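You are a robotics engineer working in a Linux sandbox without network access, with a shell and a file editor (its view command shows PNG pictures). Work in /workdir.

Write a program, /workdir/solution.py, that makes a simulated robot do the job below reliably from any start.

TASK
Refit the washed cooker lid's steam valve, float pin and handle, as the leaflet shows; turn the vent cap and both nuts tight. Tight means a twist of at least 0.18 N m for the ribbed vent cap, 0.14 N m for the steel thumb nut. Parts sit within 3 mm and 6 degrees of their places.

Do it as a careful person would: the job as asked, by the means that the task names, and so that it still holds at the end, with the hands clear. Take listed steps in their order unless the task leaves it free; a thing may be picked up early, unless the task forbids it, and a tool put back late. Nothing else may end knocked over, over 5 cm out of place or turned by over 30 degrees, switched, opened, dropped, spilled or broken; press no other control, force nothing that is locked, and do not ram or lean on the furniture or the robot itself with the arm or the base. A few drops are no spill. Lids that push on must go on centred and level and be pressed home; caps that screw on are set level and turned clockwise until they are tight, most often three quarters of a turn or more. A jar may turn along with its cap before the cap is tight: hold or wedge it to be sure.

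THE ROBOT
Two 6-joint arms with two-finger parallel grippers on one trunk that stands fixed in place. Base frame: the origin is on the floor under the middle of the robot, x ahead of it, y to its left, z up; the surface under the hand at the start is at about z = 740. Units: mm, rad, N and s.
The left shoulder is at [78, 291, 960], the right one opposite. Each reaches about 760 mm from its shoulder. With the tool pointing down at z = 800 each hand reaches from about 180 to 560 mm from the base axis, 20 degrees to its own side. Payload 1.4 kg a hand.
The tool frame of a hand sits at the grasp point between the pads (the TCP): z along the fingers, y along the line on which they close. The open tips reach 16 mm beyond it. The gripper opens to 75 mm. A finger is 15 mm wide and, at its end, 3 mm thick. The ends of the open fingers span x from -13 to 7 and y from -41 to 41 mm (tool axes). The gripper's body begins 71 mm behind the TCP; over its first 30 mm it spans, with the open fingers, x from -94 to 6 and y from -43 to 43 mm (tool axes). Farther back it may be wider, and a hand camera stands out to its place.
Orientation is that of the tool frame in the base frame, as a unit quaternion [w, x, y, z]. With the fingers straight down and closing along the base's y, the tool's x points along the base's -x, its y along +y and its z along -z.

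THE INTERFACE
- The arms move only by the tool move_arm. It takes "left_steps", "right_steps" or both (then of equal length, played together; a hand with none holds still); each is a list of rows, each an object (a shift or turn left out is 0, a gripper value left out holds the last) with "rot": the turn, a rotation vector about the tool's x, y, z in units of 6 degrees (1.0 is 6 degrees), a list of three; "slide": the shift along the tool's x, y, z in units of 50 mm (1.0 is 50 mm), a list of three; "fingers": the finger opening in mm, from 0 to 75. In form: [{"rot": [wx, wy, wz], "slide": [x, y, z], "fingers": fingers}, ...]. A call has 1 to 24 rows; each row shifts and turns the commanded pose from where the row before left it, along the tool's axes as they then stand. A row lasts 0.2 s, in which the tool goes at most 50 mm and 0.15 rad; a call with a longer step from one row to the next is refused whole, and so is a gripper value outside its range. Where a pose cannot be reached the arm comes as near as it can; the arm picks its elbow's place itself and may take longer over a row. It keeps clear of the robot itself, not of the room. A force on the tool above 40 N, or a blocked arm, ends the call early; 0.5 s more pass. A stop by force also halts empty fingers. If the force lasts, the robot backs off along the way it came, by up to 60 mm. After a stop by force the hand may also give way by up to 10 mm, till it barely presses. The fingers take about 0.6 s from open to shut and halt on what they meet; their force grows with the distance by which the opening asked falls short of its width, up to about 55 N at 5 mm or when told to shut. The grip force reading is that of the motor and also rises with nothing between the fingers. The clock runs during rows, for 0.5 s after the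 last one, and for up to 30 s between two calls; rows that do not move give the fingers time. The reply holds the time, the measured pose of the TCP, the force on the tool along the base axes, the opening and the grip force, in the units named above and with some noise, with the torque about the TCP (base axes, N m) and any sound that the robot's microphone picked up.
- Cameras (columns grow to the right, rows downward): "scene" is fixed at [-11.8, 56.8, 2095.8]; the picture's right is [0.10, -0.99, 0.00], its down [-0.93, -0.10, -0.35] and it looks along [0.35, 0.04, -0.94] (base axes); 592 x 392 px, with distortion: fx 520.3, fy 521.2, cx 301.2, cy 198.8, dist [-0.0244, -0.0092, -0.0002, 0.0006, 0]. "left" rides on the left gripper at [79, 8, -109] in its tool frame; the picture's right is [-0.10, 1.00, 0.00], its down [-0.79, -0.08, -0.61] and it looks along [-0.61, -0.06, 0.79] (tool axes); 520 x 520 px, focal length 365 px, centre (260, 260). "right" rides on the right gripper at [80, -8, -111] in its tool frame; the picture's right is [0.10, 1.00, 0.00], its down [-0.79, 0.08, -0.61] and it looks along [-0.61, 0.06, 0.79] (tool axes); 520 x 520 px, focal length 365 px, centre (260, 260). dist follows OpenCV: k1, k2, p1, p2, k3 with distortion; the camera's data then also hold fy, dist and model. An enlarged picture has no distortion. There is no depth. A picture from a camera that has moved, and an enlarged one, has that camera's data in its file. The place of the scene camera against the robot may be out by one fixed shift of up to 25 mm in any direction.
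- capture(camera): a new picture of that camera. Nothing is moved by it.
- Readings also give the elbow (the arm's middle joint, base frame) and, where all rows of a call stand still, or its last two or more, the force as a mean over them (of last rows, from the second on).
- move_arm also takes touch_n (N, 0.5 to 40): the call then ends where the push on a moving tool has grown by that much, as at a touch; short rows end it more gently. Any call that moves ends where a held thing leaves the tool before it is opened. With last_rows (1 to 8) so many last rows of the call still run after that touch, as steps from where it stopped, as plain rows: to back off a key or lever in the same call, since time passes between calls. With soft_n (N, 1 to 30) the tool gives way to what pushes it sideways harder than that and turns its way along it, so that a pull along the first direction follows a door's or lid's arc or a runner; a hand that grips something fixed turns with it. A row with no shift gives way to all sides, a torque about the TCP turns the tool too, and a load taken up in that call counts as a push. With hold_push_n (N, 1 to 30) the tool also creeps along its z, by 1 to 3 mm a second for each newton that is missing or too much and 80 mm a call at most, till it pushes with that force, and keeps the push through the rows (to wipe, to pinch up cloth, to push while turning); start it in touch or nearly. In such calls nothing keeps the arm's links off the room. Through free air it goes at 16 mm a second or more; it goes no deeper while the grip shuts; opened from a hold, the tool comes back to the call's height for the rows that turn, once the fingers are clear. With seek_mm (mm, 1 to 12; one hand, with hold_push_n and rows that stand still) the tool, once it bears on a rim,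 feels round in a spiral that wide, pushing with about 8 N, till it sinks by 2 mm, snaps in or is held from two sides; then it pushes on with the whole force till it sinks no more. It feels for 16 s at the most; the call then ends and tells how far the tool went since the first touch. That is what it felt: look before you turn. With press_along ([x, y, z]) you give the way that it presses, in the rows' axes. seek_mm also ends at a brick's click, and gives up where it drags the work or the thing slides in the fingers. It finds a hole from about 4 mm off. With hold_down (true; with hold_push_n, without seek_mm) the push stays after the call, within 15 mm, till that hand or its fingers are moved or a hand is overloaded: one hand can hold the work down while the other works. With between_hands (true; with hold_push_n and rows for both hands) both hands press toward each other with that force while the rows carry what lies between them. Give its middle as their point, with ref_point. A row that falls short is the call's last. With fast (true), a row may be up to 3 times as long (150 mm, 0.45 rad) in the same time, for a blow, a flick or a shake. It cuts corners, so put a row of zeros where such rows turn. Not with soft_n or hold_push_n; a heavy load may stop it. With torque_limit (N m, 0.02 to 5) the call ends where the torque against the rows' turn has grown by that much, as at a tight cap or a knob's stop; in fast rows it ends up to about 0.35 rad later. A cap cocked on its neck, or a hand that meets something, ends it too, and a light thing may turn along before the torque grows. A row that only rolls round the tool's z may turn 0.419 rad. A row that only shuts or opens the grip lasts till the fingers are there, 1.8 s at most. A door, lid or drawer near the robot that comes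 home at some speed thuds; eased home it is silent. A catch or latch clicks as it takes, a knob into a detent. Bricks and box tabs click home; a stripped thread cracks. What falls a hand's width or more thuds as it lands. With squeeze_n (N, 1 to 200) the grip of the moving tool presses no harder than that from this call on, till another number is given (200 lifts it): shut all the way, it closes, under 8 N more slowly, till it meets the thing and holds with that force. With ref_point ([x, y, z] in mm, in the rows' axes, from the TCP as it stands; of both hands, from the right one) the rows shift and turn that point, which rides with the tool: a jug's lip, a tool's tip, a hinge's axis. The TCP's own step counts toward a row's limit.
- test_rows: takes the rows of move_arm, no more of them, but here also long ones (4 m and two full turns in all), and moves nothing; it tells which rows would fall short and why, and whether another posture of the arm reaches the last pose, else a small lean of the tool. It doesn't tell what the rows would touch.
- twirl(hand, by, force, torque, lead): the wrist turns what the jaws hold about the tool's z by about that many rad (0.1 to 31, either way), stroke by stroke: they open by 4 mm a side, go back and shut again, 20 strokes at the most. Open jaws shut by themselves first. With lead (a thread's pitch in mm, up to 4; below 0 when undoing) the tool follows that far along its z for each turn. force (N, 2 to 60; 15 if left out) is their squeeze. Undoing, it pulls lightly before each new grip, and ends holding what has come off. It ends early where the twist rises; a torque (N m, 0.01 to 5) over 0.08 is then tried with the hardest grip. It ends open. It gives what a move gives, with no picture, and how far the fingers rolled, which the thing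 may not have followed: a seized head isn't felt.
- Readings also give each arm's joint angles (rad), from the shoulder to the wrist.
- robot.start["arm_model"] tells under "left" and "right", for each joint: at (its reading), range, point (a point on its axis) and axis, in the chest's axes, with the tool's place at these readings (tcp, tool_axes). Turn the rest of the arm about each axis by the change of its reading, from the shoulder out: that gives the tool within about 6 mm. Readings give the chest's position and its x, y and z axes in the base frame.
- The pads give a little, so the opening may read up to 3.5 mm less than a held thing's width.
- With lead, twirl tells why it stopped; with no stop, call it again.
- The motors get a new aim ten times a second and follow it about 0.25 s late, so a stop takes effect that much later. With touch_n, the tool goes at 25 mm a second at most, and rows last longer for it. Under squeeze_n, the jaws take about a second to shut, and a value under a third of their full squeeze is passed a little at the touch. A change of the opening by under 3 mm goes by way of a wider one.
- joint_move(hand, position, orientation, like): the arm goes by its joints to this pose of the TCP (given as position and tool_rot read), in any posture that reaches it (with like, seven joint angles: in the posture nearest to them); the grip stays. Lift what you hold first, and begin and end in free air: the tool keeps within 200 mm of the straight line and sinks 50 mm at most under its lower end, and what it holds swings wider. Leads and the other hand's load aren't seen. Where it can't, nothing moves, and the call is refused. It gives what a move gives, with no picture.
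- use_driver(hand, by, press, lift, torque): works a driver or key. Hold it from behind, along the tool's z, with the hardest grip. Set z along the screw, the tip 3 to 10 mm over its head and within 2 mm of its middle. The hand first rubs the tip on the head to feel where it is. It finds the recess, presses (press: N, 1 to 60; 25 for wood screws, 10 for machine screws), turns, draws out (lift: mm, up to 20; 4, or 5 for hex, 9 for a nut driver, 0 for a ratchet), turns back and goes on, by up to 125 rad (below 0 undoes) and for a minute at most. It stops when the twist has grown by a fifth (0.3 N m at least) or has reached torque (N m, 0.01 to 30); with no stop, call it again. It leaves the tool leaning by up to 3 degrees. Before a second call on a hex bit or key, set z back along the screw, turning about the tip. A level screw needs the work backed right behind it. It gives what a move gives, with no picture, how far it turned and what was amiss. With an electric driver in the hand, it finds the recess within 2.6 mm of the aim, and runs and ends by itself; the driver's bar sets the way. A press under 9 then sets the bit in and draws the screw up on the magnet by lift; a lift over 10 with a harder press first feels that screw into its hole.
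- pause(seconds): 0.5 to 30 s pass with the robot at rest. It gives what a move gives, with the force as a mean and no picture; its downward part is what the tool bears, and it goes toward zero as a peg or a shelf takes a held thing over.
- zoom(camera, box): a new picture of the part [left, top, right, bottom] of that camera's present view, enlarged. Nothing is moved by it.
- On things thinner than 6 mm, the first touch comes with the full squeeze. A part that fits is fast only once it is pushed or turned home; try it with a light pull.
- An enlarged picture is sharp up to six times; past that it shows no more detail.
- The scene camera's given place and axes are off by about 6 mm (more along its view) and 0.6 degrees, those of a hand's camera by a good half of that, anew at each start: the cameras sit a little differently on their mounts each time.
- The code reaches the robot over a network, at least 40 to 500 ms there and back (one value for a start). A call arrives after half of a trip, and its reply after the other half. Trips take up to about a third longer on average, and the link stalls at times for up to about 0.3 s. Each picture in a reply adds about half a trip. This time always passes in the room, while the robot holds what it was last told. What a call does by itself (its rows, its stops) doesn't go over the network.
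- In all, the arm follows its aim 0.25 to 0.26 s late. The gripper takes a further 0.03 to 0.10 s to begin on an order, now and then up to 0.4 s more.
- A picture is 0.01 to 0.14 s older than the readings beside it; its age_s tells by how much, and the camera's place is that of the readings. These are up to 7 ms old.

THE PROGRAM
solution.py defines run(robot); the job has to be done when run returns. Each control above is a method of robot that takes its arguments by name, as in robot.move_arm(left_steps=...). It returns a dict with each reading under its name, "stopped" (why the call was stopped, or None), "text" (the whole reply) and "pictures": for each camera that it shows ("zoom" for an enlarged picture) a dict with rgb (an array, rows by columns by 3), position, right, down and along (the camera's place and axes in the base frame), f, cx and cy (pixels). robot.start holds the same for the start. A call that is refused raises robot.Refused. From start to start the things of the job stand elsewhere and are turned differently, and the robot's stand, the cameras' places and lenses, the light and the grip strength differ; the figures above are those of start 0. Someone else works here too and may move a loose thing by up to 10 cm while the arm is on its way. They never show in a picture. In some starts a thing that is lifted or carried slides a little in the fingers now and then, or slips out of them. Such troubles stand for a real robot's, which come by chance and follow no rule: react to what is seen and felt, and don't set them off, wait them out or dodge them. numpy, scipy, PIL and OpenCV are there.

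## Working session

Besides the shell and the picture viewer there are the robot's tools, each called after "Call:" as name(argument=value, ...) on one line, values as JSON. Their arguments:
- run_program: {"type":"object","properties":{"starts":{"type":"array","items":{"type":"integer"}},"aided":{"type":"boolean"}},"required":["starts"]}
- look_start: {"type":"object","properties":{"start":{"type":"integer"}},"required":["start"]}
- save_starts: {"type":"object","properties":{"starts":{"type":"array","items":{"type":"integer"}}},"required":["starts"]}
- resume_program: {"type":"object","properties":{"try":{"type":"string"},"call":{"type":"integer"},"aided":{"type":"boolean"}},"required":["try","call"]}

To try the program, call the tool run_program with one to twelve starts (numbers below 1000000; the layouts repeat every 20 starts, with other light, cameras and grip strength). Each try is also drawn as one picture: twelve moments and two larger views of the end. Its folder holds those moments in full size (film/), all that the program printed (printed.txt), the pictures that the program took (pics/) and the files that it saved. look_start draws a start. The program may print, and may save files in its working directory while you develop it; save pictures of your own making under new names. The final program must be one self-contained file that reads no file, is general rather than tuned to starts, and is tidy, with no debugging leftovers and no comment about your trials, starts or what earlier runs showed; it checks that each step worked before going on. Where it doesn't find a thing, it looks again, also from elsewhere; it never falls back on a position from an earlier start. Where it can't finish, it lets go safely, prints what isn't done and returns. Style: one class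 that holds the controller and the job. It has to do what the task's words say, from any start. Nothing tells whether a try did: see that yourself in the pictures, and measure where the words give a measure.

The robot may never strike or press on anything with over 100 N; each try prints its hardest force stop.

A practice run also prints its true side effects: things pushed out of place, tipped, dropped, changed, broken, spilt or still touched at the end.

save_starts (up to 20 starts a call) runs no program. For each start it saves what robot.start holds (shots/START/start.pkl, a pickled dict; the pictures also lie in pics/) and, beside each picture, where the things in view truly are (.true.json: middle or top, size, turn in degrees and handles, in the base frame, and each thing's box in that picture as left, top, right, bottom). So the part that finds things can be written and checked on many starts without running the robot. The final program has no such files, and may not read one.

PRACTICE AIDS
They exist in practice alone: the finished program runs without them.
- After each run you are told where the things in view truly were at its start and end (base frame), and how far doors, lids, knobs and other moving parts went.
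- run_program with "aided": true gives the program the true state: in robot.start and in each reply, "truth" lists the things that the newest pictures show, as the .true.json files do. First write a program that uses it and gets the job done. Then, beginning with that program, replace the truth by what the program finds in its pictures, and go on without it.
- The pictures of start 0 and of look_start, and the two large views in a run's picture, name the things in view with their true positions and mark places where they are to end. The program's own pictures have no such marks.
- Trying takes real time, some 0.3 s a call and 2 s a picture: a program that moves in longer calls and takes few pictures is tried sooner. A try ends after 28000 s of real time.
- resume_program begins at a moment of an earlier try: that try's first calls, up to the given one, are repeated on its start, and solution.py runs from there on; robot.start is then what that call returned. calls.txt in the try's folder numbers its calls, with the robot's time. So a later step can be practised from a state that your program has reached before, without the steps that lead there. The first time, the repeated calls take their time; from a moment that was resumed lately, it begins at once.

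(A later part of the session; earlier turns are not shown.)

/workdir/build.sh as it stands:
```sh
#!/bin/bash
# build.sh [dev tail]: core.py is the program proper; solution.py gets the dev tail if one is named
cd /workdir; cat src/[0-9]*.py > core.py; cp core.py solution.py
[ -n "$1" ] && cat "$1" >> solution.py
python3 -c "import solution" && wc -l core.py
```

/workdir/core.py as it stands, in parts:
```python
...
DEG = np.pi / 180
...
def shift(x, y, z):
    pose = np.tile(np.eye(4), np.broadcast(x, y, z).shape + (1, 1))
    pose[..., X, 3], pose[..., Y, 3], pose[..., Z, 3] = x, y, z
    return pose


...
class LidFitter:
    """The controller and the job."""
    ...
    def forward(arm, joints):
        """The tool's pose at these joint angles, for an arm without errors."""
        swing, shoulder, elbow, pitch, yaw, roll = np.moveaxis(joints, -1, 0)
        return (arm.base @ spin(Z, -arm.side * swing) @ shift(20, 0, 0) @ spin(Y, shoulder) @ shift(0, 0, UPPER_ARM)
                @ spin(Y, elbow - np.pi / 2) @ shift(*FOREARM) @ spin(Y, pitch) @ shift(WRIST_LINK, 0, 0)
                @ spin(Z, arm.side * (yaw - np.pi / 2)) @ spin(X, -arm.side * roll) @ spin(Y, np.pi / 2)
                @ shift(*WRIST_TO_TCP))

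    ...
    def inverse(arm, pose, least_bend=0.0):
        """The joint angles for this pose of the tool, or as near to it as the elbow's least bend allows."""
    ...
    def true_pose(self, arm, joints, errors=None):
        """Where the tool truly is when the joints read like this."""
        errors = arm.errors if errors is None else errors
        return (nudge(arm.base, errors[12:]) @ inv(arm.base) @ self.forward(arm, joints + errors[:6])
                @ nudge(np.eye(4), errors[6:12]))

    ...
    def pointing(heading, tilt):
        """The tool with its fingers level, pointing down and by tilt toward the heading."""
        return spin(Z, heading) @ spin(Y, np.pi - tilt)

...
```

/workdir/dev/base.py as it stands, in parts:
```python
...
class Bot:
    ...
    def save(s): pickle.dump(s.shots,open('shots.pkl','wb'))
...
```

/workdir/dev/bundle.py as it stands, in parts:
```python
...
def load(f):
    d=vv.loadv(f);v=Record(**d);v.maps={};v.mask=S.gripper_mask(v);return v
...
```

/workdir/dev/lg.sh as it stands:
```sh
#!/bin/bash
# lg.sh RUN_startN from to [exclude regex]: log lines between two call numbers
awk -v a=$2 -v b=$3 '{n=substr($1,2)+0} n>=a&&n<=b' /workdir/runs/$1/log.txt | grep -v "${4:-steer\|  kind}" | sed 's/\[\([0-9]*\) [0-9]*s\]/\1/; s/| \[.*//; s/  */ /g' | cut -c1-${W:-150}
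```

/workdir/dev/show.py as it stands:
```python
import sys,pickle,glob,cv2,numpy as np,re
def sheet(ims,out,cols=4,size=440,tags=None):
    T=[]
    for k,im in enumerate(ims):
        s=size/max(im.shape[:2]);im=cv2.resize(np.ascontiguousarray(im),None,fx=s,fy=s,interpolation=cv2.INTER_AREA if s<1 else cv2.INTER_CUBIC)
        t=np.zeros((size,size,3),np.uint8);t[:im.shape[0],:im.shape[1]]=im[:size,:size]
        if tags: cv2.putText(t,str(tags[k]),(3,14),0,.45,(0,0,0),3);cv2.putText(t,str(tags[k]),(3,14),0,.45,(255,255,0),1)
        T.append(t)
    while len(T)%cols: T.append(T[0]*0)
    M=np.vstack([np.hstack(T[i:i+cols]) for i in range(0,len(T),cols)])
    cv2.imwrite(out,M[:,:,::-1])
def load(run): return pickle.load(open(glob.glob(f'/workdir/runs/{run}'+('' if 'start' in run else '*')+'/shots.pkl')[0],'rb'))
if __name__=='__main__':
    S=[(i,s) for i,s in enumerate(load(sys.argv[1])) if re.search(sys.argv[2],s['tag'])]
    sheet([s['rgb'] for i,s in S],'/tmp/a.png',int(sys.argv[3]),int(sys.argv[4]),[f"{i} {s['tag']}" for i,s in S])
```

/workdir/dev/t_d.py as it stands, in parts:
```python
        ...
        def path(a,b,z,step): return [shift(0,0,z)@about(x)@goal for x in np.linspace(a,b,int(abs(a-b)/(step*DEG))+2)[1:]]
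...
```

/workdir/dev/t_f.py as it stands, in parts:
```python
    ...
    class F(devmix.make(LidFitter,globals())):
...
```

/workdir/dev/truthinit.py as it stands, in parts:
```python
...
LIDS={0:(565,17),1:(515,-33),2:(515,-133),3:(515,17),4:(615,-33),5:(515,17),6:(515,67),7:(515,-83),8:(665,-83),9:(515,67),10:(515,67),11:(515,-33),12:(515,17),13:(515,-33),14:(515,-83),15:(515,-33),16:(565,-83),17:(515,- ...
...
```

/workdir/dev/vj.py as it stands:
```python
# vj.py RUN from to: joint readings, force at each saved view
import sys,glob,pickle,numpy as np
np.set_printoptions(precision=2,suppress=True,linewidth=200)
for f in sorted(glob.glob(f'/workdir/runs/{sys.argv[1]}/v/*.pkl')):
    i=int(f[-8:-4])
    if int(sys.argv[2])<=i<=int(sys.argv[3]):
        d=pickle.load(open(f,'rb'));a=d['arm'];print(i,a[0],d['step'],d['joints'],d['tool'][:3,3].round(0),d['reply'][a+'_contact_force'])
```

```bash
cd /workdir; cat > /tmp/q.py <<'E'
import sys,glob,pickle,numpy as np
np.set_printoptions(precision=3,suppress=True,linewidth=200)
for run,ids in (('035_start73',(336,348,361,372,392,403,416)),):
  for i in ids:
    d=pickle.load(open(f'/workdir/runs/{run}/v/{i:04d}.pkl','rb'));a=d['arm'];print(i,d['joints'],d['reply'][a+'_joint angles'],d['reply'][a+'_moment'],d['reply'][a+'_elbow'])
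st=pickle.load(open(sorted(glob.glob('/workdir/runs/035_start73/state_374*'))[0],'rb'))
for a in st['arms']: print(a.errors)
s=pickle.load(open('/workdir/shots/0/start.pkl','rb'));print([ (j['range']) for j in s['arm_model']['right']['joints']] if 'joints' in s['arm_model']['right'] else s['arm_model']['right'])
E
python3 /tmp/q.py; python3 dev/vv.py '035_start73:336,348,361,392,403,416' 3 400
```

```text
336 [0.553 0.758 1.435 0.152 1.553 0.098] [0.55, 0.759, 0.0, 1.435, 0.152, 1.553, 0.098] [-0.04, 0.0, -0.02] [232.7, -194.7, 1151.0]
348 [ 0.422  1.195  0.643  0.961  0.859 -1.118] [0.419, 1.197, 0.0, 0.639, 0.965, 0.859, -1.119] [-0.02, -0.04, -0.02] [303.4, -192.5, 1056.9]
361 [ 0.418  1.241  0.536  1.022  0.855 -1.119] [0.415, 1.244, 0.0, 0.529, 1.028, 0.855, -1.121] [0.03, -0.09, -0.01] [303.0, -189.3, 1044.3]
372 [ 0.477  1.017  0.636  1.062  1.267 -0.561] [0.478, 1.016, 0.0, 0.637, 1.061, 1.265, -0.562] [0.01, 0.0, 0.03] [280.1, -186.2, 1098.6]
392 [ 0.42   1.164  0.69   0.94   0.859 -1.116] [0.417, 1.164, 0.0, 0.689, 0.939, 0.859, -1.115] [-0.02, -0.04, -0.02] [299.3, -194.5, 1064.4]
403 [ 0.416  1.226  0.58   0.997  0.856 -1.121] [0.414, 1.227, 0.0, 0.578, 0.998, 0.857, -1.121] [0.02, -0.09, -0.02] [304.9, -191.1, 1049.9]
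416 [ 0.42   1.247  0.515  1.031  0.862 -1.126] [0.417, 1.251, 0.0, 0.506, 1.037, 0.86, -1.127] [-0.03, -0.08, 0.01] [309.7, -189.2, 1041.3]
[ 0.004 -0.     0.012  0.014  0.009 -0.003  0.004  0.006  0.     0.018 -0.381 -0.636  0.01  -0.004 -0.002 -5.896 -0.713  1.161]
[ 0.009  0.007 -0.001  0.083  0.036 -0.058 -0.006  0.005 -0.001  0.578  0.564  0.504 -0.013 -0.008  0.004  5.896  0.713 -2.257]
{'at': [0.74857, 0.25534, 0.0, 1.54462, 1.34076, 1.5708, 0.74683], 'range': [[-2.58309, 3.01942], [-1.53589, 2.05949], [0.0, 0.0], [0.03491, 3.05433], [-1.53589, 1.53589], [0.03491, 3.10669], [-2.05949, 2.05949]], 'point': [[60.0, -300.0, -40.9], [74.6, -286.4, 0.0], [74.6, -286.4, 0.0], [123.5, -241.0, 255.4], [308.3, -69.3, 258.2], [337.3, -42.4, 184.3], [308.4, -69.3, 148.9]], 'axis': [[0.0, 0.0, 1.0], [-0.6806, 0.7326, 0.0], [0.0, 0.0, 0.0], [-0.6806, 0.7326, 0.0], [-0.6806, 0.7326, 0.0], [-0.7326, -0.6806, -0.0009], [0.0007, 0.0006, -1.0]], 'slides': [False, False, False, False, False, False, False], 'tcp': [264.4, -69.3, 17.9], 'tool_axes': [[-1.0, -0.0017, -0.0007], [-0.0017, 1.0, 0.0006], [0.0007, 0.0006, -1.0]]}
```

View /tmp/a.png

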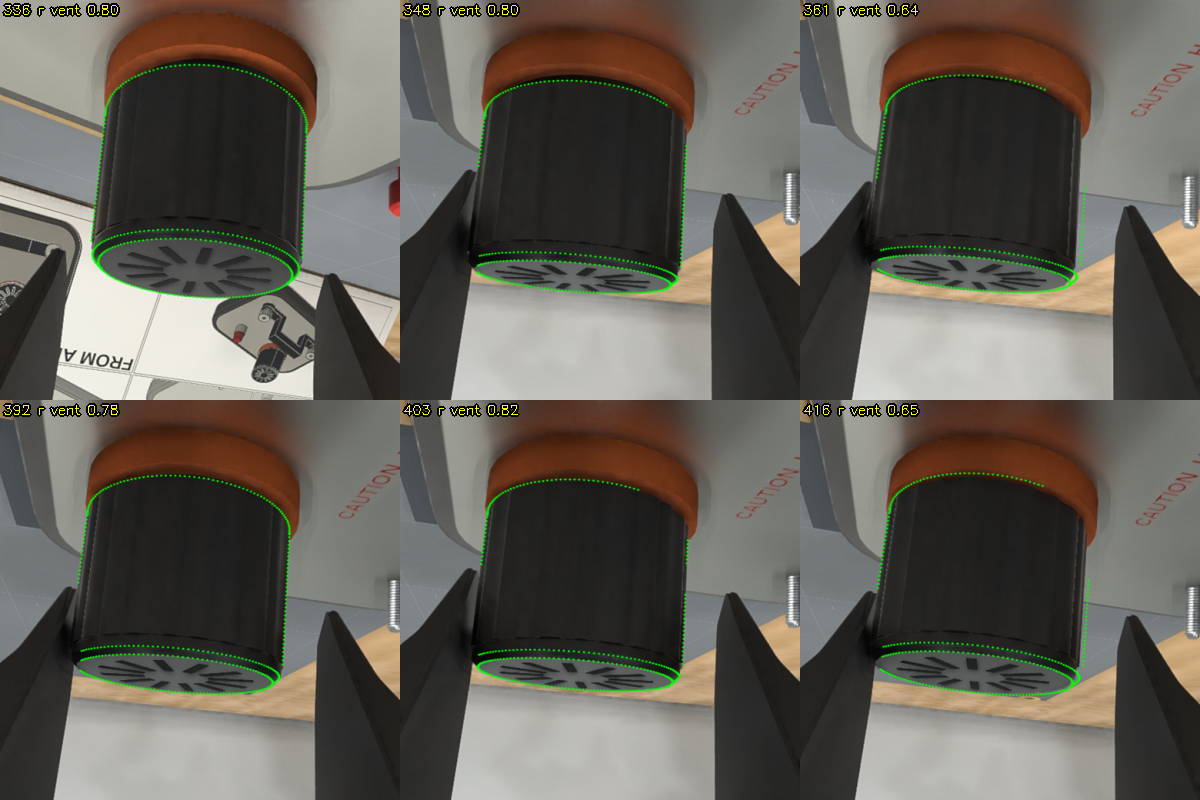

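```bash
cd /workdir; cat > /tmp/q.py <<'E'
import sys,glob,pickle,numpy as np
from numpy.linalg import inv
np.set_printoptions(precision=2,suppress=True,linewidth=200)
for run,ids in (('035_start73',(336,348,361,392,403,416)),):
  for i in ids:
    d=pickle.load(open(f'/workdir/runs/{run}/v/{i:04d}.pkl','rb'));a=d['arm'];f=max(d['fits'],key=lambda f:f['score'])
    mid=f['pose']@[0,0,26,1]
    print(i,'tool',d['tool'][:3,3],'y',d['tool'][:3,1],'z',d['tool'][:3,2],'grip pt in tool',(inv(d['tool'])@mid)[:3],'cap',mid[:3],'open',d['opening'])
E
python3 /tmp/q.py; ls runs/035_start73; sed -n '345,366p' runs/035_start73/calls.txt | cut -c1-200
```

```text
336 tool [539.24  -1.94 840.66] y [-0.5   0.86  0.  ] z [ 0.56  0.33 -0.76] grip pt in tool [12.94 -0.13 23.03] cap [543.64   0.49 814.72] open 65.1
348 tool [543.6   -0.14 818.  ] y [-0.99 -0.13 -0.  ] z [-0.08  0.64 -0.77] grip pt in tool [ 0.34 -5.03  2.78] cap [548.38   2.04 815.65] open 64.6
361 tool [548.04   0.65 822.28] y [-0.99 -0.13 -0.  ] z [-0.08  0.64 -0.76] grip pt in tool [ 2.62 -5.38  5.98] cap [553.13   3.2  816.02] open 64.9
392 tool [542.03  -1.67 821.84] y [-0.99 -0.13 -0.  ] z [-0.08  0.64 -0.77] grip pt in tool [ 3.16 -5.27  7.23] cap [547.01   1.23 814.3 ] open 64.9
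403 tool [546.82  -1.72 818.  ] y [-0.99 -0.13  0.  ] z [-0.09  0.64 -0.77] grip pt in tool [-1.12 -4.84  5.49] cap [551.04   3.26 814.5 ] open 64.5
416 tool [550.04   0.97 823.91] y [-0.99 -0.14 -0.01] z [-0.08  0.64 -0.77] grip pt in tool [ 4.01 -5.28  8.24] cap [555.08   3.89 815.08] open 64.5
calls.txt
film
film.png
log.txt
pics
printed.txt
solution.py
state_144_276.1.pkl
state_195_344.9.pkl
state_235_403.9.pkl
state_285_471.2.pkl
state_326_527.5.pkl
state_374_614.5.pkl
state_429_715.4.pkl
state_493_822.2.pkl
state_536_884.2.pkl
state_580_947.5.pkl
state_620_1001.9.pkl
state_767_1309.4.pkl
state_814_1374.0.pkl
v
345 560.8 s move_arm
346 566.4 s move_arm
347 568.1 s move_arm
348 568.4 s zoom
349 570.1 s joint_move
350 571.4 s move_arm
351 572.6 s move_arm
352 574.0 s move_arm
353 575.6 s move_arm
354 582.8 s move_arm
355 584.7 s move_arm
356 585.8 s move_arm
357 591.4 s move_arm
358 594.2 s move_arm
359 594.4 s zoom
360 596.0 s pause
361 596.3 s zoom
362 597.8 s joint_move
363 599.1 s move_arm
364 600.5 s move_arm
365 601.9 s move_arm
366 603.2 s move_arm
```

```bash
cd /workdir; ls runs/035_start73/film runs/035_start69/film; cat runs/035_start73/printed.txt | head; python3 - <<'E'
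from PIL import Image
import glob
im=Image.open('/workdir/runs/035_start73/film.png');print(im.size);im.thumbnail((1400,1400));im.save('/tmp/a.png')
E
```

```text
runs/035_start69/film:
00_0s.png
01_45s.png
02_76s.png
03_117s.png
04_149s.png
05_218s.png
06_271s.png
07_377s.png
08_469s.png
09_652s.png
10_765s.png
11_887s.png

runs/035_start73/film:
00_0s.png
01_63s.png
02_106s.png
03_173s.png
04_280s.png
05_395s.png
06_605s.png
07_790s.png
08_975s.png
09_1201s.png
10_1408s.png
11_1662s.png
Setback: the right hand falls short of its goal
Setback: the right hand falls short of its goal
(1280, 1000)
```

View /tmp/a.png

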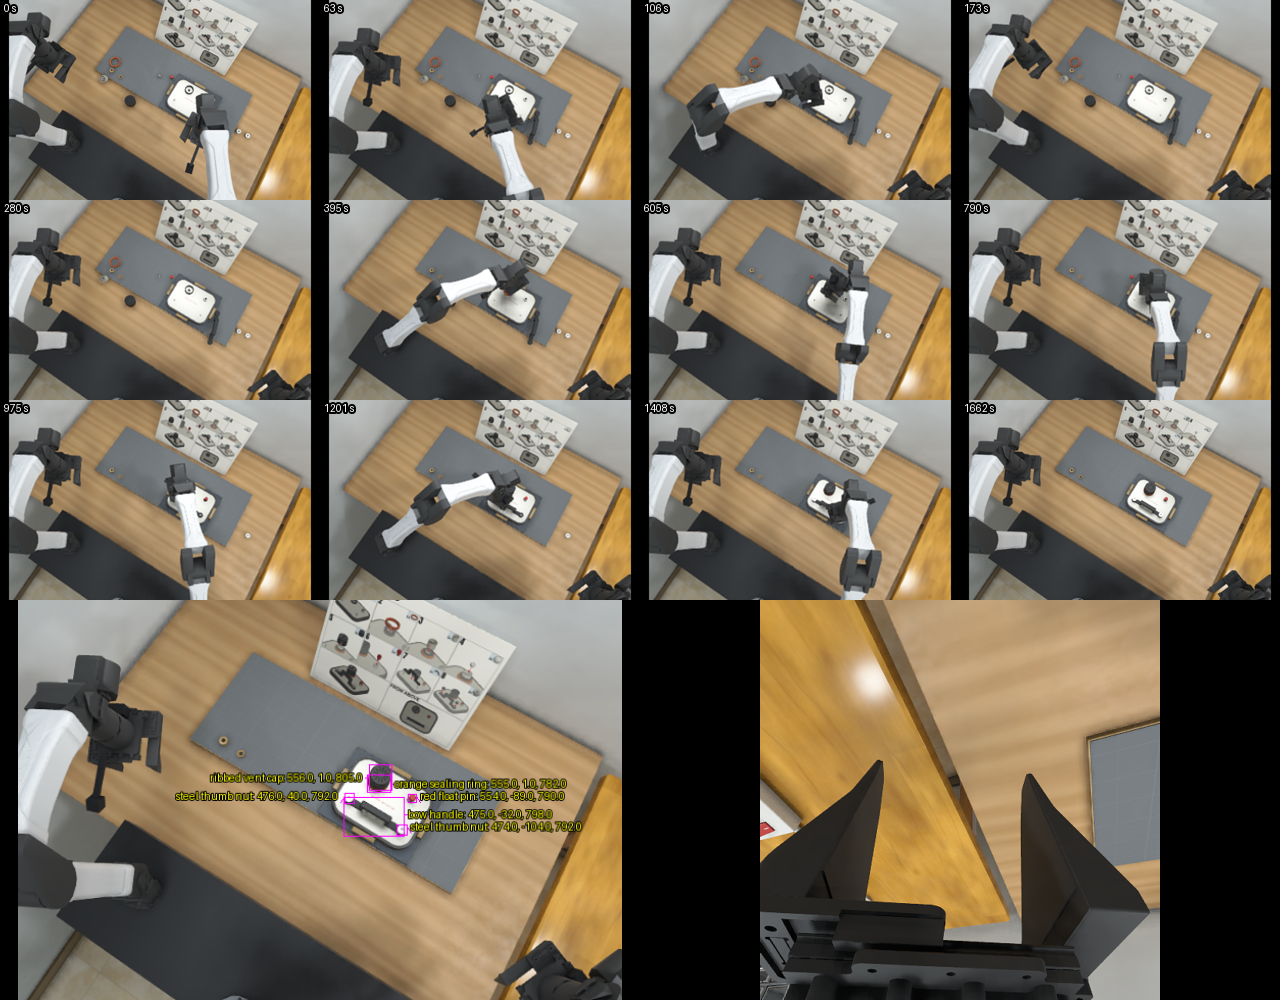

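```bash
cd /workdir; ./build.sh >/dev/null; cat > /tmp/q.py <<'E'
import sys,glob,pickle,numpy as np
sys.path[:0]=['/workdir','/workdir/dev']
from core import *
import truthinit
np.set_printoptions(precision=1,suppress=True,linewidth=200)
for d in sorted(glob.glob('/workdir/runs/03[45]_start*')):
    n=int(d.split('start')[1]);F=sorted(glob.glob(d+'/state_*'),key=lambda f:int(f.split('_')[-2]))
    if not F: continue
    st=pickle.load(open(F[0],'rb'))
    start=pickle.load(open(f'/workdir/shots/{n%20}/start.pkl','rb'))
    s=LidFitter(Record(start=start));o=[]
    off=np.r_[np.array(truthinit.LIDS[n%20])-st['lid'][:2,3],0]
    for a,b in zip(s.arms,st['arms']):
        e=s.true_pose(a,a.joints,b.errors)[:3,3]-a.read[:3,3]
        o.append(f'{a.name[0]} err@start {e+off} base {b.errors[15:]+off} q {(b.errors[:6]/DEG)}')
    print(n,'off',off[:2],*o)
E
python3 /tmp/q.py
```

```text
0 off [5.2 0.5] l err@start [-0.6  6.8 -0.9] base [ 8.6  3.1 -0.1] q [ 0.3  0.1  0.1  2.1  0.2 -0.5] r err@start [ 1.  -1.4  0. ] base [ 1.8 -2.   0.8] q [ 0.3 -0.1 -0.1  0.4  0.8  2.1]
11 off [ 9.  -0.3] l err@start [ 0.3  2.7 -1.1] base [2.7 0.5 0.2] q [-0.4  0.2  0.3  0.5 -1.4 -1.5] r err@start [  1.7 -10.5  -0.5] base [15.2 -1.1 -1.4] q [ 0.   0.1 -0.2  4.4  0.7  1.2]
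13 off [10.7  2.6] l err@start [ 1.2  4.5 -1.5] base [ 5.9  1.3 -0.1] q [ 0.2  0.   0.5  1.   0.4 -0.5] r err@start [  1.5 -12.   -1. ] base [15.4  3.8 -0.6] q [ 0.4  0.6 -0.3  4.7  2.2 -3.6]
14 off [8.6 1.7] l err@start [ 2.5 -2.4  2.4] base [ 6.3  3.5 -2.1] q [-0.2 -0.3 -0.4  2.  -1.4 -0.8] r err@start [3.3 6.3 3.2] base [10.8 -0.1  0.2] q [ 0.5  0.1  0.4  2.1  1.3 -1.6]
16 off [ 5.8 -5.4] l err@start [-2.4 -0.3  2. ] base [ 0.8 -4.7  0.6] q [ 0.1  0.   0.4  0.3  1.1 -6. ] r err@start [-0.1 -4.9  0.9] base [10.9 -6.   0.7] q [-0.1  0.2  0.2  2.3 -1.6  2. ]
19 off [-11.7   1.8] l err@start [-0.7 -3.9 -0.7] base [-11.1   1.3   2.5] q [-0.   0.   0.1 -2.7 -0.2 -0.2] r err@start [-2.2  7.2  0.7] base [-12.3   2.4   2.3] q [ 0.3 -0.2  0.1 -3.1  1.1 -3.7]
3 off [10.  -1.2] l err@start [ 2.3 -6.   3. ] base [11.   0.6 -0.6] q [ 0.3  0.2  0.3  2.4  1.1 -1.4] r err@start [1.  5.8 3.1] base [ 9.1 -3.  -0.7] q [-0.2  0.2 -0.2  2.6 -1.4  0.6]
4 off [ 7.  -1.5] l err@start [-0.2 -2.7  1.9] base [1.8 2.  0.6] q [-0.1  0.2  0.   0.7 -0.5  1.7] r err@start [ 0.2 -8.2  0.6] base [12.3 -5.1 -2.1] q [-0.4  0.1 -0.   3.  -2.2 -0.1]
5 off [4.5 0.4] l err@start [ 1.7 -5.4  2.4] base [ 9.7  0.2 -2.1] q [ 0.1  0.1  0.   2.5  0.1 -2.5] r err@start [ 1.4  0.7 -1.2] base [-0.8  0.6  2.1] q [ 0.4  0.1  0.4 -0.6  2.1  2.4]
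7 off [-1.2 -1.6] l err@start [-0.2 -3.3  1.8] base [ 8.  -1.5 -2.1] q [ 0.1 -0.2  0.1  2.1  1.  -2.7] r err@start [-1.6  5.3  0.4] base [-10.5  -1.6   3.5] q [-0.2 -0.   0.4 -2.9 -1.   0. ]
8 off [ 6.7 -3.2] l err@start [-1.4 -2.2  1.5] base [ 2.9 -1.8 -2.6] q [ 0.2 -0.2 -0.1  1.1  1.5 -0.3] r err@start [4.3 5.9 1.3] base [10.5 -4.6 -0.1] q [-0.2  0.1  0.1  2.3 -1.7 -0.1]
9 off [11.1 -2.7] l err@start [-0.   1.1  0.1] base [-0.9  0.6  0.5] q [-0.   0.1  0.1 -0.3 -0.3 -1.5] r err@start [  4.9 -20.6   2.6] base [23.1 -6.   1.5] q [ 0.2  0.3 -0.3  6.3 -0.3  3.1]
60 off [4.9 0.8] l err@start [-0.   6.8 -1. ] base [ 8.5  2.7 -1.9] q [ 0.3  0.1  0.   2.3  0.2 -0.6] r err@start [ 0.4 -1.3  0.7] base [ 1.3 -1.1  1.9] q [0.2 0.  0.1 0.3 0.8 1.8]
64 off [ 6.3 -1. ] l err@start [-0.4 -3.   2.6] base [ 1.5  2.  -0.2] q [-0.1  0.  -0.   0.7 -0.5  1.9] r err@start [-0.1 -7.1  0.9] base [11.1 -3.9 -0.2] q [-0.4  0.2  0.2  2.7 -2.3  0.1]
67 off [-0.1 -0.7] l err@start [ 2.4 -2.3  3.5] base [ 9.8  1.  -0.3] q [ 0.3 -0.1  0.2  1.9  0.8 -2.4] r err@start [-1.2  5.2  0.7] base [-10.1  -2.3   3.6] q [-0.1  0.1  0.4 -3.  -1.   0.1]
68 off [ 7.2 -3.2] l err@start [-0.1 -1.4  2. ] base [ 3.4 -1.2 -0.1] q [ 0.2  0.1  0.3  0.5  1.5 -0.2] r err@start [4.8 5.8 1.1] base [11.  -5.1 -0.3] q [-0.1  0.2  0.1  2.4 -1.9  0. ]
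69 off [11.8 -2.4] l err@start [0.3 1.2 0.7] base [0.  1.3 0.1] q [ 0.1 -0.1  0.2 -0.3 -0.3 -1.3] r err@start [  5.  -21.    1.8] base [23.6 -6.1 -1. ] q [ 0.2  0.1 -0.3  6.4 -0.2  3.3]
71 off [10.6 -1. ] l err@start [-0.6  2.5 -0.5] base [3.5 0.9 1.7] q [-0.3  0.1  0.4  0.4 -1.4 -1.6] r err@start [ 2.4 -9.9 -0.3] base [17.8 -3.  -1.5] q [0.2 0.2 0.1 4.2 0.5 1.5]
72 off [7.9 2.5] l err@start [-0.9  4.4  1. ] base [14.2  3.5 -2.7] q [-0.2 -0.  -0.2  3.6 -2.3 -4.8] r err@start [ 0.7 -1.7 -0.6] base [1.6 1.6 2. ] q [-0.2  0.2 -0.   0.5 -0.5 -2.1]
73 off [12.   2.1] l err@start [ 1.2  4.1 -1. ] base [6.1 1.4 1.2] q [ 0.2 -0.   0.7  0.8  0.5 -0.2] r err@start [  1.7 -11.5  -1.3] base [17.9  2.8 -2.3] q [ 0.5  0.4 -0.1  4.8  2.  -3.3]
74 off [8.6 1.6] l err@start [ 1.4 -2.8  1.1] base [ 6.3  2.8 -2.3] q [-0.2 -0.1 -0.3  1.9 -1.4 -1.1] r err@start [2.7 6.6 2.6] base [10.8  0.5 -0.4] q [ 0.5  0.2  0.5  2.1  1.4 -1.7]
75 off [-8.6 -0.9] l err@start [-1.3 -0.9  0.2] base [-12.8   1.8   1.9] q [ 0.  -0.  -0.  -3.  -0.5 -2.9] r err@start [-0.1  2.2  0.3] base [-4.4 -3.6  1.3] q [-0.1  0.  -0.1 -1.1 -0.7  2.4]
78 off [-11.9   0. ] l err@start [-3.8 12.8  5.2] base [-13.3  -0.2   3.8] q [ 0.7  0.   0.4 -3.9  2.4 -1.7] r err@start [-4.3  5.4  0.9] base [-10.5   0.2   3.5] q [-0.1  0.1 -0.  -2.4 -1.1 -4.2]
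```

```bash
cd /workdir; cat > /tmp/q.py <<'E'
import sys,glob,pickle,numpy as np
sys.path[:0]=['/workdir','/workdir/dev']
from core import *
import truthinit
np.set_printoptions(precision=1,suppress=True,linewidth=200)
s=LidFitter(Record(start=pickle.load(open(f'/workdir/shots/0/start.pkl','rb'))));D=[]
for d in sorted(glob.glob('/workdir/runs/03[45]_start*')):
    n=int(d.split('start')[1]);F=sorted(glob.glob(d+'/state_*'),key=lambda f:int(f.split('_')[-2]))
    if not F: continue
    st=pickle.load(open(F[0],'rb'));D.append((np.r_[np.array(truthinit.LIDS[n%20])-st['lid'][:2,3],0],st['arms']))
for x in (300,400,500):
 for z in (800,950):
  for t in (-25,0,25):
   for dy in (0,100):
    E=[]
    for off,arms in D:
        for a,b in zip(s.arms,arms):
            j=s.inverse(a,shift(x,a.side*(300-dy),z)@s.pointing(0,t*DEG))
            E.append((s.true_pose(a,j,b.errors)-s.forward(a,j))[:3,3]+off)
    E=np.array(E)
    if E[:,0].std()<1.9: print(x,z,t,dy,'mean',E.mean(0),'sd',E.std(0),'max',np.abs(E).max(0),j.round(2))
E
python3 /tmp/q.py
```

```text
300 800 -25 0 mean [0.3 0.5 3.8] sd [1.4 2.5 4.4] max [ 2.8  4.9 15.7] [ 0.   0.7  1.8  1.1  1.6 -0. ]
300 800 -25 100 mean [0.3 0.1 2.9] sd [1.6 4.4 4.3] max [ 3.   9.  14.8] [0.3 0.7 1.8 1.1 1.4 0.2]
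300 800 0 0 mean [-1.   0.5  1.7] sd [1.  2.5 1. ] max [3.6 5.  5.6] [ 0.   0.3  2.2  0.6  1.6 -0. ]
300 800 0 100 mean [-0.9 -0.2  0.8] sd [0.9 5.4 1. ] max [ 2.9 11.   4.9] [0.3 0.4 2.2 0.6 1.6 0.3]
300 800 25 0 mean [-1.4  0.5 -0.9] sd [0.9 2.5 4. ] max [3.8 5.  7.9] [ 0.  -0.   2.7  0.1  1.6 -0. ]
300 800 25 100 mean [-1.  -0.4 -1.6] sd [1.2 6.5 3.7] max [ 3.3 12.8  7.4] [0.5 0.1 2.6 0.1 1.8 0.4]
300 950 -25 0 mean [0.7 0.4 3.7] sd [1.4 1.4 4.5] max [ 3.3  3.5 15.9] [ 0.   0.5  1.6  1.6  1.6 -0. ]
300 950 -25 100 mean [ 0.7 -0.   2.8] sd [1.6 3.3 4.4] max [ 3.5  7.2 15. ] [0.3 0.5 1.5 1.6 1.4 0.2]
300 950 0 0 mean [-0.6  0.4  1.5] sd [0.9 1.5 1. ] max [2.9 3.5 5.9] [ 0.   0.1  1.9  1.2  1.6 -0. ]
300 950 0 100 mean [-0.5 -0.2  0.7] sd [0.8 4.5 1.1] max [2.  9.6 5.1] [0.3 0.1 1.8 1.2 1.6 0.3]
300 950 25 0 mean [-0.9  0.3 -1. ] sd [0.8 1.5 3.8] max [2.6 3.5 7.4] [ 0.  -0.4  2.2  0.8  1.6 -0. ]
300 950 25 100 mean [-0.7 -0.4 -1.7] sd [1.2 5.5 3.6] max [ 3.2 12.3  6.9] [ 0.5 -0.3  2.2  0.8  1.8  0.4]
400 800 -25 0 mean [0.4 0.5 3.6] sd [1.4 2.2 4.3] max [ 2.8  3.9 14.6] [ 0.   1.   1.2  1.4  1.6 -0. ]
400 800 -25 100 mean [0.4 0.1 2.7] sd [1.4 3.6 4.2] max [ 2.9  7.3 13.9] [0.2 1.1 1.1 1.4 1.5 0.2]
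400 800 0 0 mean [-1.   0.5  1.5] sd [1.  2.2 0.8] max [3.7 4.  4.4] [ 0.   0.6  1.8  0.8  1.6 -0. ]
400 800 0 100 mean [-1.  -0.   0.6] sd [0.9 4.4 0.8] max [3.6 8.7 3.8] [0.2 0.7 1.7 0.8 1.6 0.2]
400 800 25 0 mean [-1.4  0.5 -1. ] sd [0.9 2.2 4.1] max [3.9 4.1 8.6] [ 0.   0.3  2.3  0.1  1.6 -0. ]
400 800 25 100 mean [-1.3 -0.1 -1.8] sd [0.8 5.  4. ] max [3.4 9.7 8.6] [0.3 0.3 2.2 0.2 1.7 0.3]
400 950 -25 0 mean [0.8 0.4 3.6] sd [1.4 1.  4.3] max [ 3.4  2.4 14.6] [ 0.   0.9  0.8  1.9  1.6 -0. ]
400 950 -25 100 mean [0.8 0.  2.7] sd [1.4 2.6 4.3] max [ 3.5  5.6 13.9] [0.2 1.  0.6 2.  1.5 0.2]
400 950 0 0 mean [-0.6  0.4  1.4] sd [0.9 1.1 0.8] max [3.  2.5 4.5] [ 0.   0.4  1.4  1.3  1.6 -0. ]
400 950 0 100 mean [-0.6 -0.1  0.6] sd [0.8 3.4 0.9] max [2.2 7.1 4. ] [0.2 0.5 1.3 1.3 1.6 0.2]
400 950 25 0 mean [-1.   0.4 -1.1] sd [0.7 1.1 4. ] max [2.5 2.6 8.2] [ 0.   0.   1.9  0.8  1.6 -0. ]
400 950 25 100 mean [-0.9 -0.2 -1.9] sd [0.7 4.  3.9] max [2.4 8.6 8.2] [0.3 0.1 1.9 0.8 1.7 0.3]
500 800 -25 0 mean [0.6 0.5 3.5] sd [1.4 2.1 4.3] max [ 3.2  3.5 13.9] [ 0.   1.5  0.2  1.8  1.6 -0. ]
500 800 -25 100 mean [0.5 0.2 2.8] sd [1.4 3.3 4.2] max [ 3.   6.5 13.5] [0.2 1.5 0.2 1.8 1.5 0.2]
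500 800 0 0 mean [-0.9  0.5  1.3] sd [1.1 2.1 0.7] max [4.1 3.6 3.2] [ 0.   1.   1.1  1.1  1.6 -0. ]
500 800 0 100 mean [-0.9  0.1  0.5] sd [1.  3.8 0.7] max [4.2 7.  2.7] [0.2 1.  1.  1.1 1.6 0.2]
500 800 25 0 mean [-1.3  0.5 -1.1] sd [0.9 2.1 4.2] max [4.  3.7 9.5] [ 0.   0.6  1.8  0.3  1.6 -0. ]
500 800 25 100 mean [-1.3  0.  -1.9] sd [0.8 4.2 4.1] max [4.  7.6 9.6] [0.2 0.6 1.7 0.3 1.7 0.2]
500 950 -25 0 mean [0.9 0.4 3.6] sd [1.4 1.1 4.3] max [ 3.5  2.4 14.2] [ 0.   1.2  0.2  2.1  1.6 -0. ]
500 950 -25 100 mean [0.8 0.1 2.9] sd [1.4 2.4 4.2] max [ 3.4  5.2 13.8] [0.2 1.2 0.2 2.1 1.5 0.2]
500 950 0 0 mean [-0.4  0.4  1.4] sd [1.2 1.  0.7] max [3.6 2.4 3.1] [ 0.   1.1  0.2  1.8  1.6 -0. ]
500 950 0 100 mean [-0.5 -0.   0.6] sd [1.1 2.9 0.7] max [3.1 5.5 2.7] [0.2 1.1 0.2 1.8 1.6 0.2]
500 950 25 0 mean [-0.9  0.4 -1.2] sd [0.8 1.  4.1] max [2.7 2.5 9.2] [ 0.   0.4  1.5  0.8  1.6 -0. ]
500 950 25 100 mean [-1.  -0.1 -2. ] sd [0.7 3.2 4. ] max [2.6 6.3 9.4] [0.2 0.5 1.4 0.9 1.7 0.2]
```

```bash
cd /workdir; W=150 dev/lg.sh 035_start78 205 290 "  kind\|  lid\|steer"; grep FOUND runs/035_start78/log.txt | cut -c1-90; grep -E "cpu|PLAN" runs/035_start78/log.txt | cut -c1-70 | tr '\n' ';'; echo; W=170 dev/lg.sh 035_start68 1030 1075 "  kind\|  lid"
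```

```text
205 hold valve body 0.62 [ 0.03 -0.33 -0.01 -0.13 -0.04 -0.04] [10.64 -0.07 32.96]
205 miss [-0.22 -0.17 -0.22 -0.14 0.06 20.73]
208 hold valve body 0.57 [ 0.08 -1.1 -0.02 -0.45 -0.02 -0.33] [10.19 -0.09 32.63]
208 PECK valve body 0 -5.8 [-0.37 -0.93 -0. 0.75 0.11 9.9 ] [-0.4, -0.4, 0.9]
218 INSPECT valve body 0.74 294 [0.18 0.25 0. 0.08 0.28 0.08] 0.8
219 STATE 219 valve ball
219 cpu 99
219 SETBACK the valve ball lies where no hand can take it
[77 214s] FOUND right nut [357.37 -31.43 747.5 ] 0.0
[82 260s] FOUND vent cap [501.37 559.09 771.5 ] 0.0
[83 286s] FOUND valve body [551.4  259.69 766.  ] 0.0
[89 331s] FOUND valve ball [ 423.99 -161.42  748.  ] 0.0
[92 394s] FOUND left nut [ 558.43 -173.87  759.5 ] 0.0
[103 441s] FOUND float pin [623.66 304.16 763.5 ] 0.0
[109 468s] FOUND sealing ring [295.05 162.34 744.  ] 0.0
[126 527s] FOUND handle [ 384.29 -215.16  764.9 ] 7.0
[439 2255s] FOUND valve ball [409.03 526.33 748.  ] 0.0
[127 530s] cpu 82;[127 531s] PLAN sealing ring left -1.2 final 55.0 7;[176 679s] cpu 91;[176 685s] PLAN valve body left -0.91 final 33.8 7;[219 789s] cpu 99;[440 2258s] cpu 591;[440 2259s] PLAN valve ball left -1.46 final 16 7;[480 2330s] cpu 600;[480 2331s] PLAN vent cap left -0.07 final 51.6 7;[525 2411s] cpu 606;[613 2678s] cpu 613;[613 2679s] PLAN float pin left -1.22 final 15.8 7;[660 2769s] cpu 620;[660 2770s] PLAN handle right -0.51 final 18.0 7;[702 2846s] cpu 625;[702 2848s] PLAN left nut left -0.68 final 21.72 7;[747 2927s] cpu 632;[880 3414s] cpu 641;[880 3415s] PLAN right nut right -0.68 final 21.72 7;[936 3540s] cpu 650;[1140 4158s] END [] cpu 663;
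1035 sight right nut 0.6 [-0.61 -0.3 0. -0.07 1.51 1.21]
1037 steer [ 0.15 0.43 0.24 -2.46 1.23 -5.17] sag [-0.11 -0.87 -3.18 -1. 2.99 -1.42]
1038 steer [ 0.11 0.43 -0.04 -1.55 0.74 -1.08] sag [ 0.21 -1.19 0.02 -4.2 1.5 -1.9 ]
1039 sight right nut 0.6 [-0.49 -0.31 0. 0.45 -0.07 0.07]
1041 steer [ 0.11 0.43 -0.11 -1.41 0.77 -2.91] sag [ 0.53 -1.07 0.03 -1.3 1.43 -1.11]
1042 steer [-0.12 -0.04 0.24 -0.32 0.63 -1.6 ] sag [ 0.97 0.58 -0.07 0.18 1.81 0.16]
1044 steer [ 0.29 0.07 -0.19 -0.08 1.18 -0.11] sag [ 1.41 0.19 3.13 -3.02 1.6 -1.31]
1045 clamp 0.0 41.7
1045 SETBACK the fingers missed the right nut
1049 STATE 1049 right nut
1049 cpu 243
1049 PLAN right nut right -3.12 final 21.72 7
1053 sight right nut 0.33 [-0.56 4.04 -0. 8.18 -0.55 13.18]
1053 SETBACK the right nut is not where it was
1061 FOUND right nut [ 741.26 -343.64 747.5 ] 0.0
1061 searched
1062 STATE 1062 right nut
1062 cpu 251
1062 PLAN right nut right -3.68 final 21.72 7
1067 sight right nut 0.66 [-0.48 -0.43 0. -0.5 1.9 0.55]
1069 steer [ 0.1 0.22 -0.06 -0.27 -0.28 -1.94] sag [ 1.87 0.57 2.26 -1.99 1.27 1.35]
1070 sight right nut 0.71 [-0.33 -0.33 0. 0.13 0.29 -0.46]
1072 steer [0.17 0.12 0.2 0.11 0.89 0.05] sag [ 1.59 2.73 0.08 -0.38 1. 1.93]
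1074 steer [-0.16 0.12 -0.12 -1.19 -0.26 -0.89] sag [ 1.69 3.7 -2.55 2.19 -0.73 1.93]
1075 steer [ 0.17 0.37 0.21 -0.9 0.81 0.78] sag [1.88 1.97 0.65 0.21 0.79 1.69]
```

```bash
cd /workdir; W=150 dev/lg.sh 035_start67 525 660 "  kind\|  lid\|steer\|clamp"; python3 dev/vj.py 035_start67 536 545;  python3 dev/vj.py 035_start67 636 646
```

```text
527 TURN left nut 105.0 firm 0 False twist 0.07 0.02 [0.9 1.97 7.89] [-8.4, 5.6, -1.7]
531 sight left nut 0.47 [ 0.32 -0.09 0. 0.93 -3.67 0.45]
538 TURN left nut 322.5 firm 0 False twist -0.05 0.02 [ 1.83 -1.7 8.34] [-2.2, 2.2, 0.5]
542 sight left nut 0.43 [ 0.12 0.17 0. -0.86 0.24 -1.63]
542 SETBACK the left nut is not to be seen on its thread
550 INSPECT left nut 0.61 187 [ 0.26 0.01 -0. -0.1 0.44 5.27] -0.5
551 STATE 551 left nut
551 cpu 127
551 STROKE left 217.5 tilt 10 [ 2.82 0. 21.34]
559 sight left nut 0.51 [ 0.02 -0.15 0. 0.95 1.35 1.55]
568 TURN left nut 105.0 firm 0 False twist 0.03 0.05 [0.84 1.82 6.81] [-4.1, 2.4, -0.6]
572 sight left nut 0.44 [ 0.27 0.42 0. -0.41 -0.96 -2.02]
577 TURN left nut 322.5 firm 0 False twist 0.02 0.05 [0.43 0.86 4.79] [2.4, -2.9, 0.4]
581 sight left nut 0.48 [ 0.07 0.17 0. 0.04 -2.03 1.04]
588 TURN left nut 540.0 firm 0 False twist 0.02 0.05 [ 0.47 -1.17 5.83] [7.2, -4.4, -0.4]
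592 sight left nut 0.48 [ 0.38 0.07 0. -0.18 -0.17 -1.12]
597 TURN left nut 757.5 firm 0 False twist 0.03 0.05 [ 0.29 -1.34 4.71] [2.9, -1.3, 0.8]
601 sight left nut 0.52 [ 0.17 0.24 0. -0.33 -0.48 -0.56]
608 TURN left nut 975.0 firm 0 False twist 0.03 0.05 [-0.04 -1.82 4.14] [-2.7, 2.1, 0.8]
612 sight left nut 0.47 [ 0.29 0.14 0. -0.03 0.27 -0.29]
616 SETBACK the left hand falls short of its goal
625 INSPECT left nut 0.61 186 [-0.11 -0.09 -0. -0.16 0.27 2.66] -1.2
626 STATE 626 left nut
626 cpu 133
626 STROKE left 217.5 tilt 10 [ 2.82 0. 21.34]
634 sight left nut 0.48 [-0.15 0.02 0. 0.13 0.94 0.88]
640 TURN left nut 105.0 firm 0 False twist 0.05 0.04 [-0.03 1.22 3.54] [3.1, -1.2, 1.1]
644 sight left nut 0.43 [ 0.28 0.34 0. -0.89 -1.98 -0.34]
644 SETBACK the left nut is not to be seen on its thread
653 INSPECT left nut 0.59 186 [ 0.01 0.09 0. -0.11 0.32 2.27] -1.7
654 STATE 654 left nut
654 cpu 137
654 STROKE left 217.5 tilt 10 [ 2.82 0. 21.34]
542 l left nut screw [0.63 1.16 0.65 1.34 1.73 1.86] [475. -13. 817.] [3.3, -1.9, 0.1]
644 l left nut screw [0.62 1.14 0.71 1.31 1.72 1.85] [473. -10. 815.] [-6.2, 3.4, -0.1]
```

```bash
cd /workdir; for d in runs/03[45]_start*; do echo -n "$(basename $d): "; awk '/kind valve ball/{l=$0} /FOUND valve ball/{print l}' $d/log.txt | head -2 | sed 's/.*kind valve ball//' | tr '\n' ';' | cut -c1-160; echo; done; cat dev/truthinit.py | head -40; grep FOUND runs/035_start77/log.txt | head -12 | cut -c1-90
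```

```text
034_start0:  0.66 36 True [0.   1.75 1.  ] 0.0 [423.25 464.93 746.16]; 0.51 37 True [0.   1.58 1.  ] 0.0 [364.7  -21.11 744.2 ];

034_start11:  0.51 35 True [0.   1.46 1.  ] 0.0 [450.9  430.12 758.15];

034_start13:  0.48 35 True [0.   1.71 1.  ] 1.0 [539.82 166.55 758.88];

034_start14:  0.55 33 True [0.   1.91 1.  ] 0.0 [367.91 362.51 744.79];

034_start16:  0.59 32 True [0.   1.67 1.  ] 0.0 [519.76 246.38 758.18];

034_start19:  0.47 35 True [0.   1.33 1.  ] 0.0 [564.18 395.43 757.68];

034_start3:  0.71 32 True [0.   1.38 1.  ] 0.0 [529.57 495.76 755.88];

034_start4:  0.58 36 True [0.   1.27 1.  ] 0.0 [542.83 487.98 747.1 ];

034_start5:  0.55 35 True [0.   1.84 1.  ] 0.0 [627.01 172.67 757.32];

034_start7:  0.49 37 True [0.   1.11 1.  ] 0.0 [488.42  62.44 758.35];

034_start8:  0.54 34 True [0.   1.67 1.  ] 0.0 [490.52 217.8  742.3 ];

034_start9:  0.45 37 True [0.   1.49 1.  ] 0.0 [566.64 395.26 760.12];

035_start60:  0.63 36 True [0.   1.98 1.  ] 0.0 [423.79 464.27 745.85];

035_start64:  0.58 36 True [0.  1.5 1. ] 0.0 [542.78 487.49 747.5 ]; 0.56 37 True [0.   1.65 1.  ] 0.0 [358.85   2.6  747.22];

035_start67:  0.4 38 True [0.   1.27 1.  ] 0.0 [487.61  62.33 757.98];

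035_start68:  0.49 34 True [0.   1.75 1.  ] 0.0 [489.94 219.9  743.4 ];

035_start69:  0.65 32 True [0.   1.78 1.  ] 0.0 [567.61 394.2  759.36];

035_start71:  0.52 35 True [0.   1.48 1.  ] 0.0 [449.92 430.44 757.67];

035_start72:  0.58 35 True [0.   1.51 1.  ] 0.0 [495.   291.26 758.59];

035_start73:  0.5 37 True [0.  1.5 1. ] 0.0 [540.45 167.07 757.37];

035_start74:  0.53 33 True [0.   2.04 1.  ] 0.0 [366.93 361.6  744.61];

035_start75:  0.73 37 True [0.   1.69 1.  ] 0.0 [397.55 227.47 742.46];

035_start77: 
035_start78:  0.4 35 True [0.   1.27 1.  ] 0.0 [ 423.99 -163.31  746.04]; 0.68 35 True [0.  1.5 1. ] 0.0 [409.62 528.79 746.  ];

import numpy as np,pickle,json,glob
KEY={'sealing ring':'ring','valve body':'body','valve ball':'ball','vent cap':'cap','float pin':'pin','handle':'handle','left nut':'nut','right nut':'nut'}
LIDS={0:(565,17),1:(515,-33),2:(515,-133),3:(515,17),4:(615,-33),5:(515,17),6:(515,67),7:(515,-83),8:(665,-83),9:(515,67),10:(515,67),11:(515,-33),12:(515,17),13:(515,-33),14:(515,-83),15:(515,-33),16:(565,-83),17:(515,-83),18:(515,67),19:(515,-83)}
def truth(n):
    t=json.load(open(glob.glob(f'/workdir/shots/{n%20}/pics/*scene.true.json')[0]))
    return t if isinstance(t,list) else next(v for v in t.values() if isinstance(v,list) and v and isinstance(v[0],dict))
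def init(s,M,n,off=(0,0,0)):
    """rough part poses from the saved truth"""
    T=truth(n);nuts=sorted([t for t in T if 'nut' in t['name']],key=lambda t:-t['centre'][1]);spin,shift,DEG=M['spin'],M['shift'],M['DEG']
    for p in s.parts:
        t=nuts.pop(0) if 'nut' in p.name else next(t for t in T if KEY[p.name] in t['name'].split())
        tl=t['tilt']*DEG
        A=spin(2,t['yaw']*DEG)@(spin(0,tl) if p.name=='handle' and tl>1 else spin(1,tl if tl>1 and 'ball' not in p.name else 0))
        c=(p.points.min(0)+p.points.max(0))/2
        p.pose=shift(*(np.array(t['centre'])+off))@A@shift(*-c)
[84 260s] FOUND valve body [508.74 145.2  766.  ] 0.0
[85 311s] FOUND sealing ring [436.   149.24 756.  ] 0.0
[92 384s] FOUND float pin [393.54 279.44 751.5 ] 0.0
[99 429s] FOUND vent cap [613.11 233.12 771.5 ] 0.0
[110 477s] FOUND handle [ 363.68 -267.6   759.9 ] 0.0
[111 484s] FOUND right nut [ 570.32 -248.01  759.5 ] 0.0
[141 593s] FOUND left nut [ 594.16 -336.26  759.5 ] 0.0
[273 1698s] FOUND valve body [510.93 147.66 766.  ] 0.0
[274 1708s] FOUND vent cap [613.93 233.56 771.5 ] 0.0
[279 1729s] FOUND float pin [392.49 279.24 751.5 ] 0.0
[280 1748s] FOUND sealing ring [434.95 151.53 756.  ] 0.0
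[291 1790s] FOUND right nut [ 571.99 -250.26  759.5 ] 0.0
```

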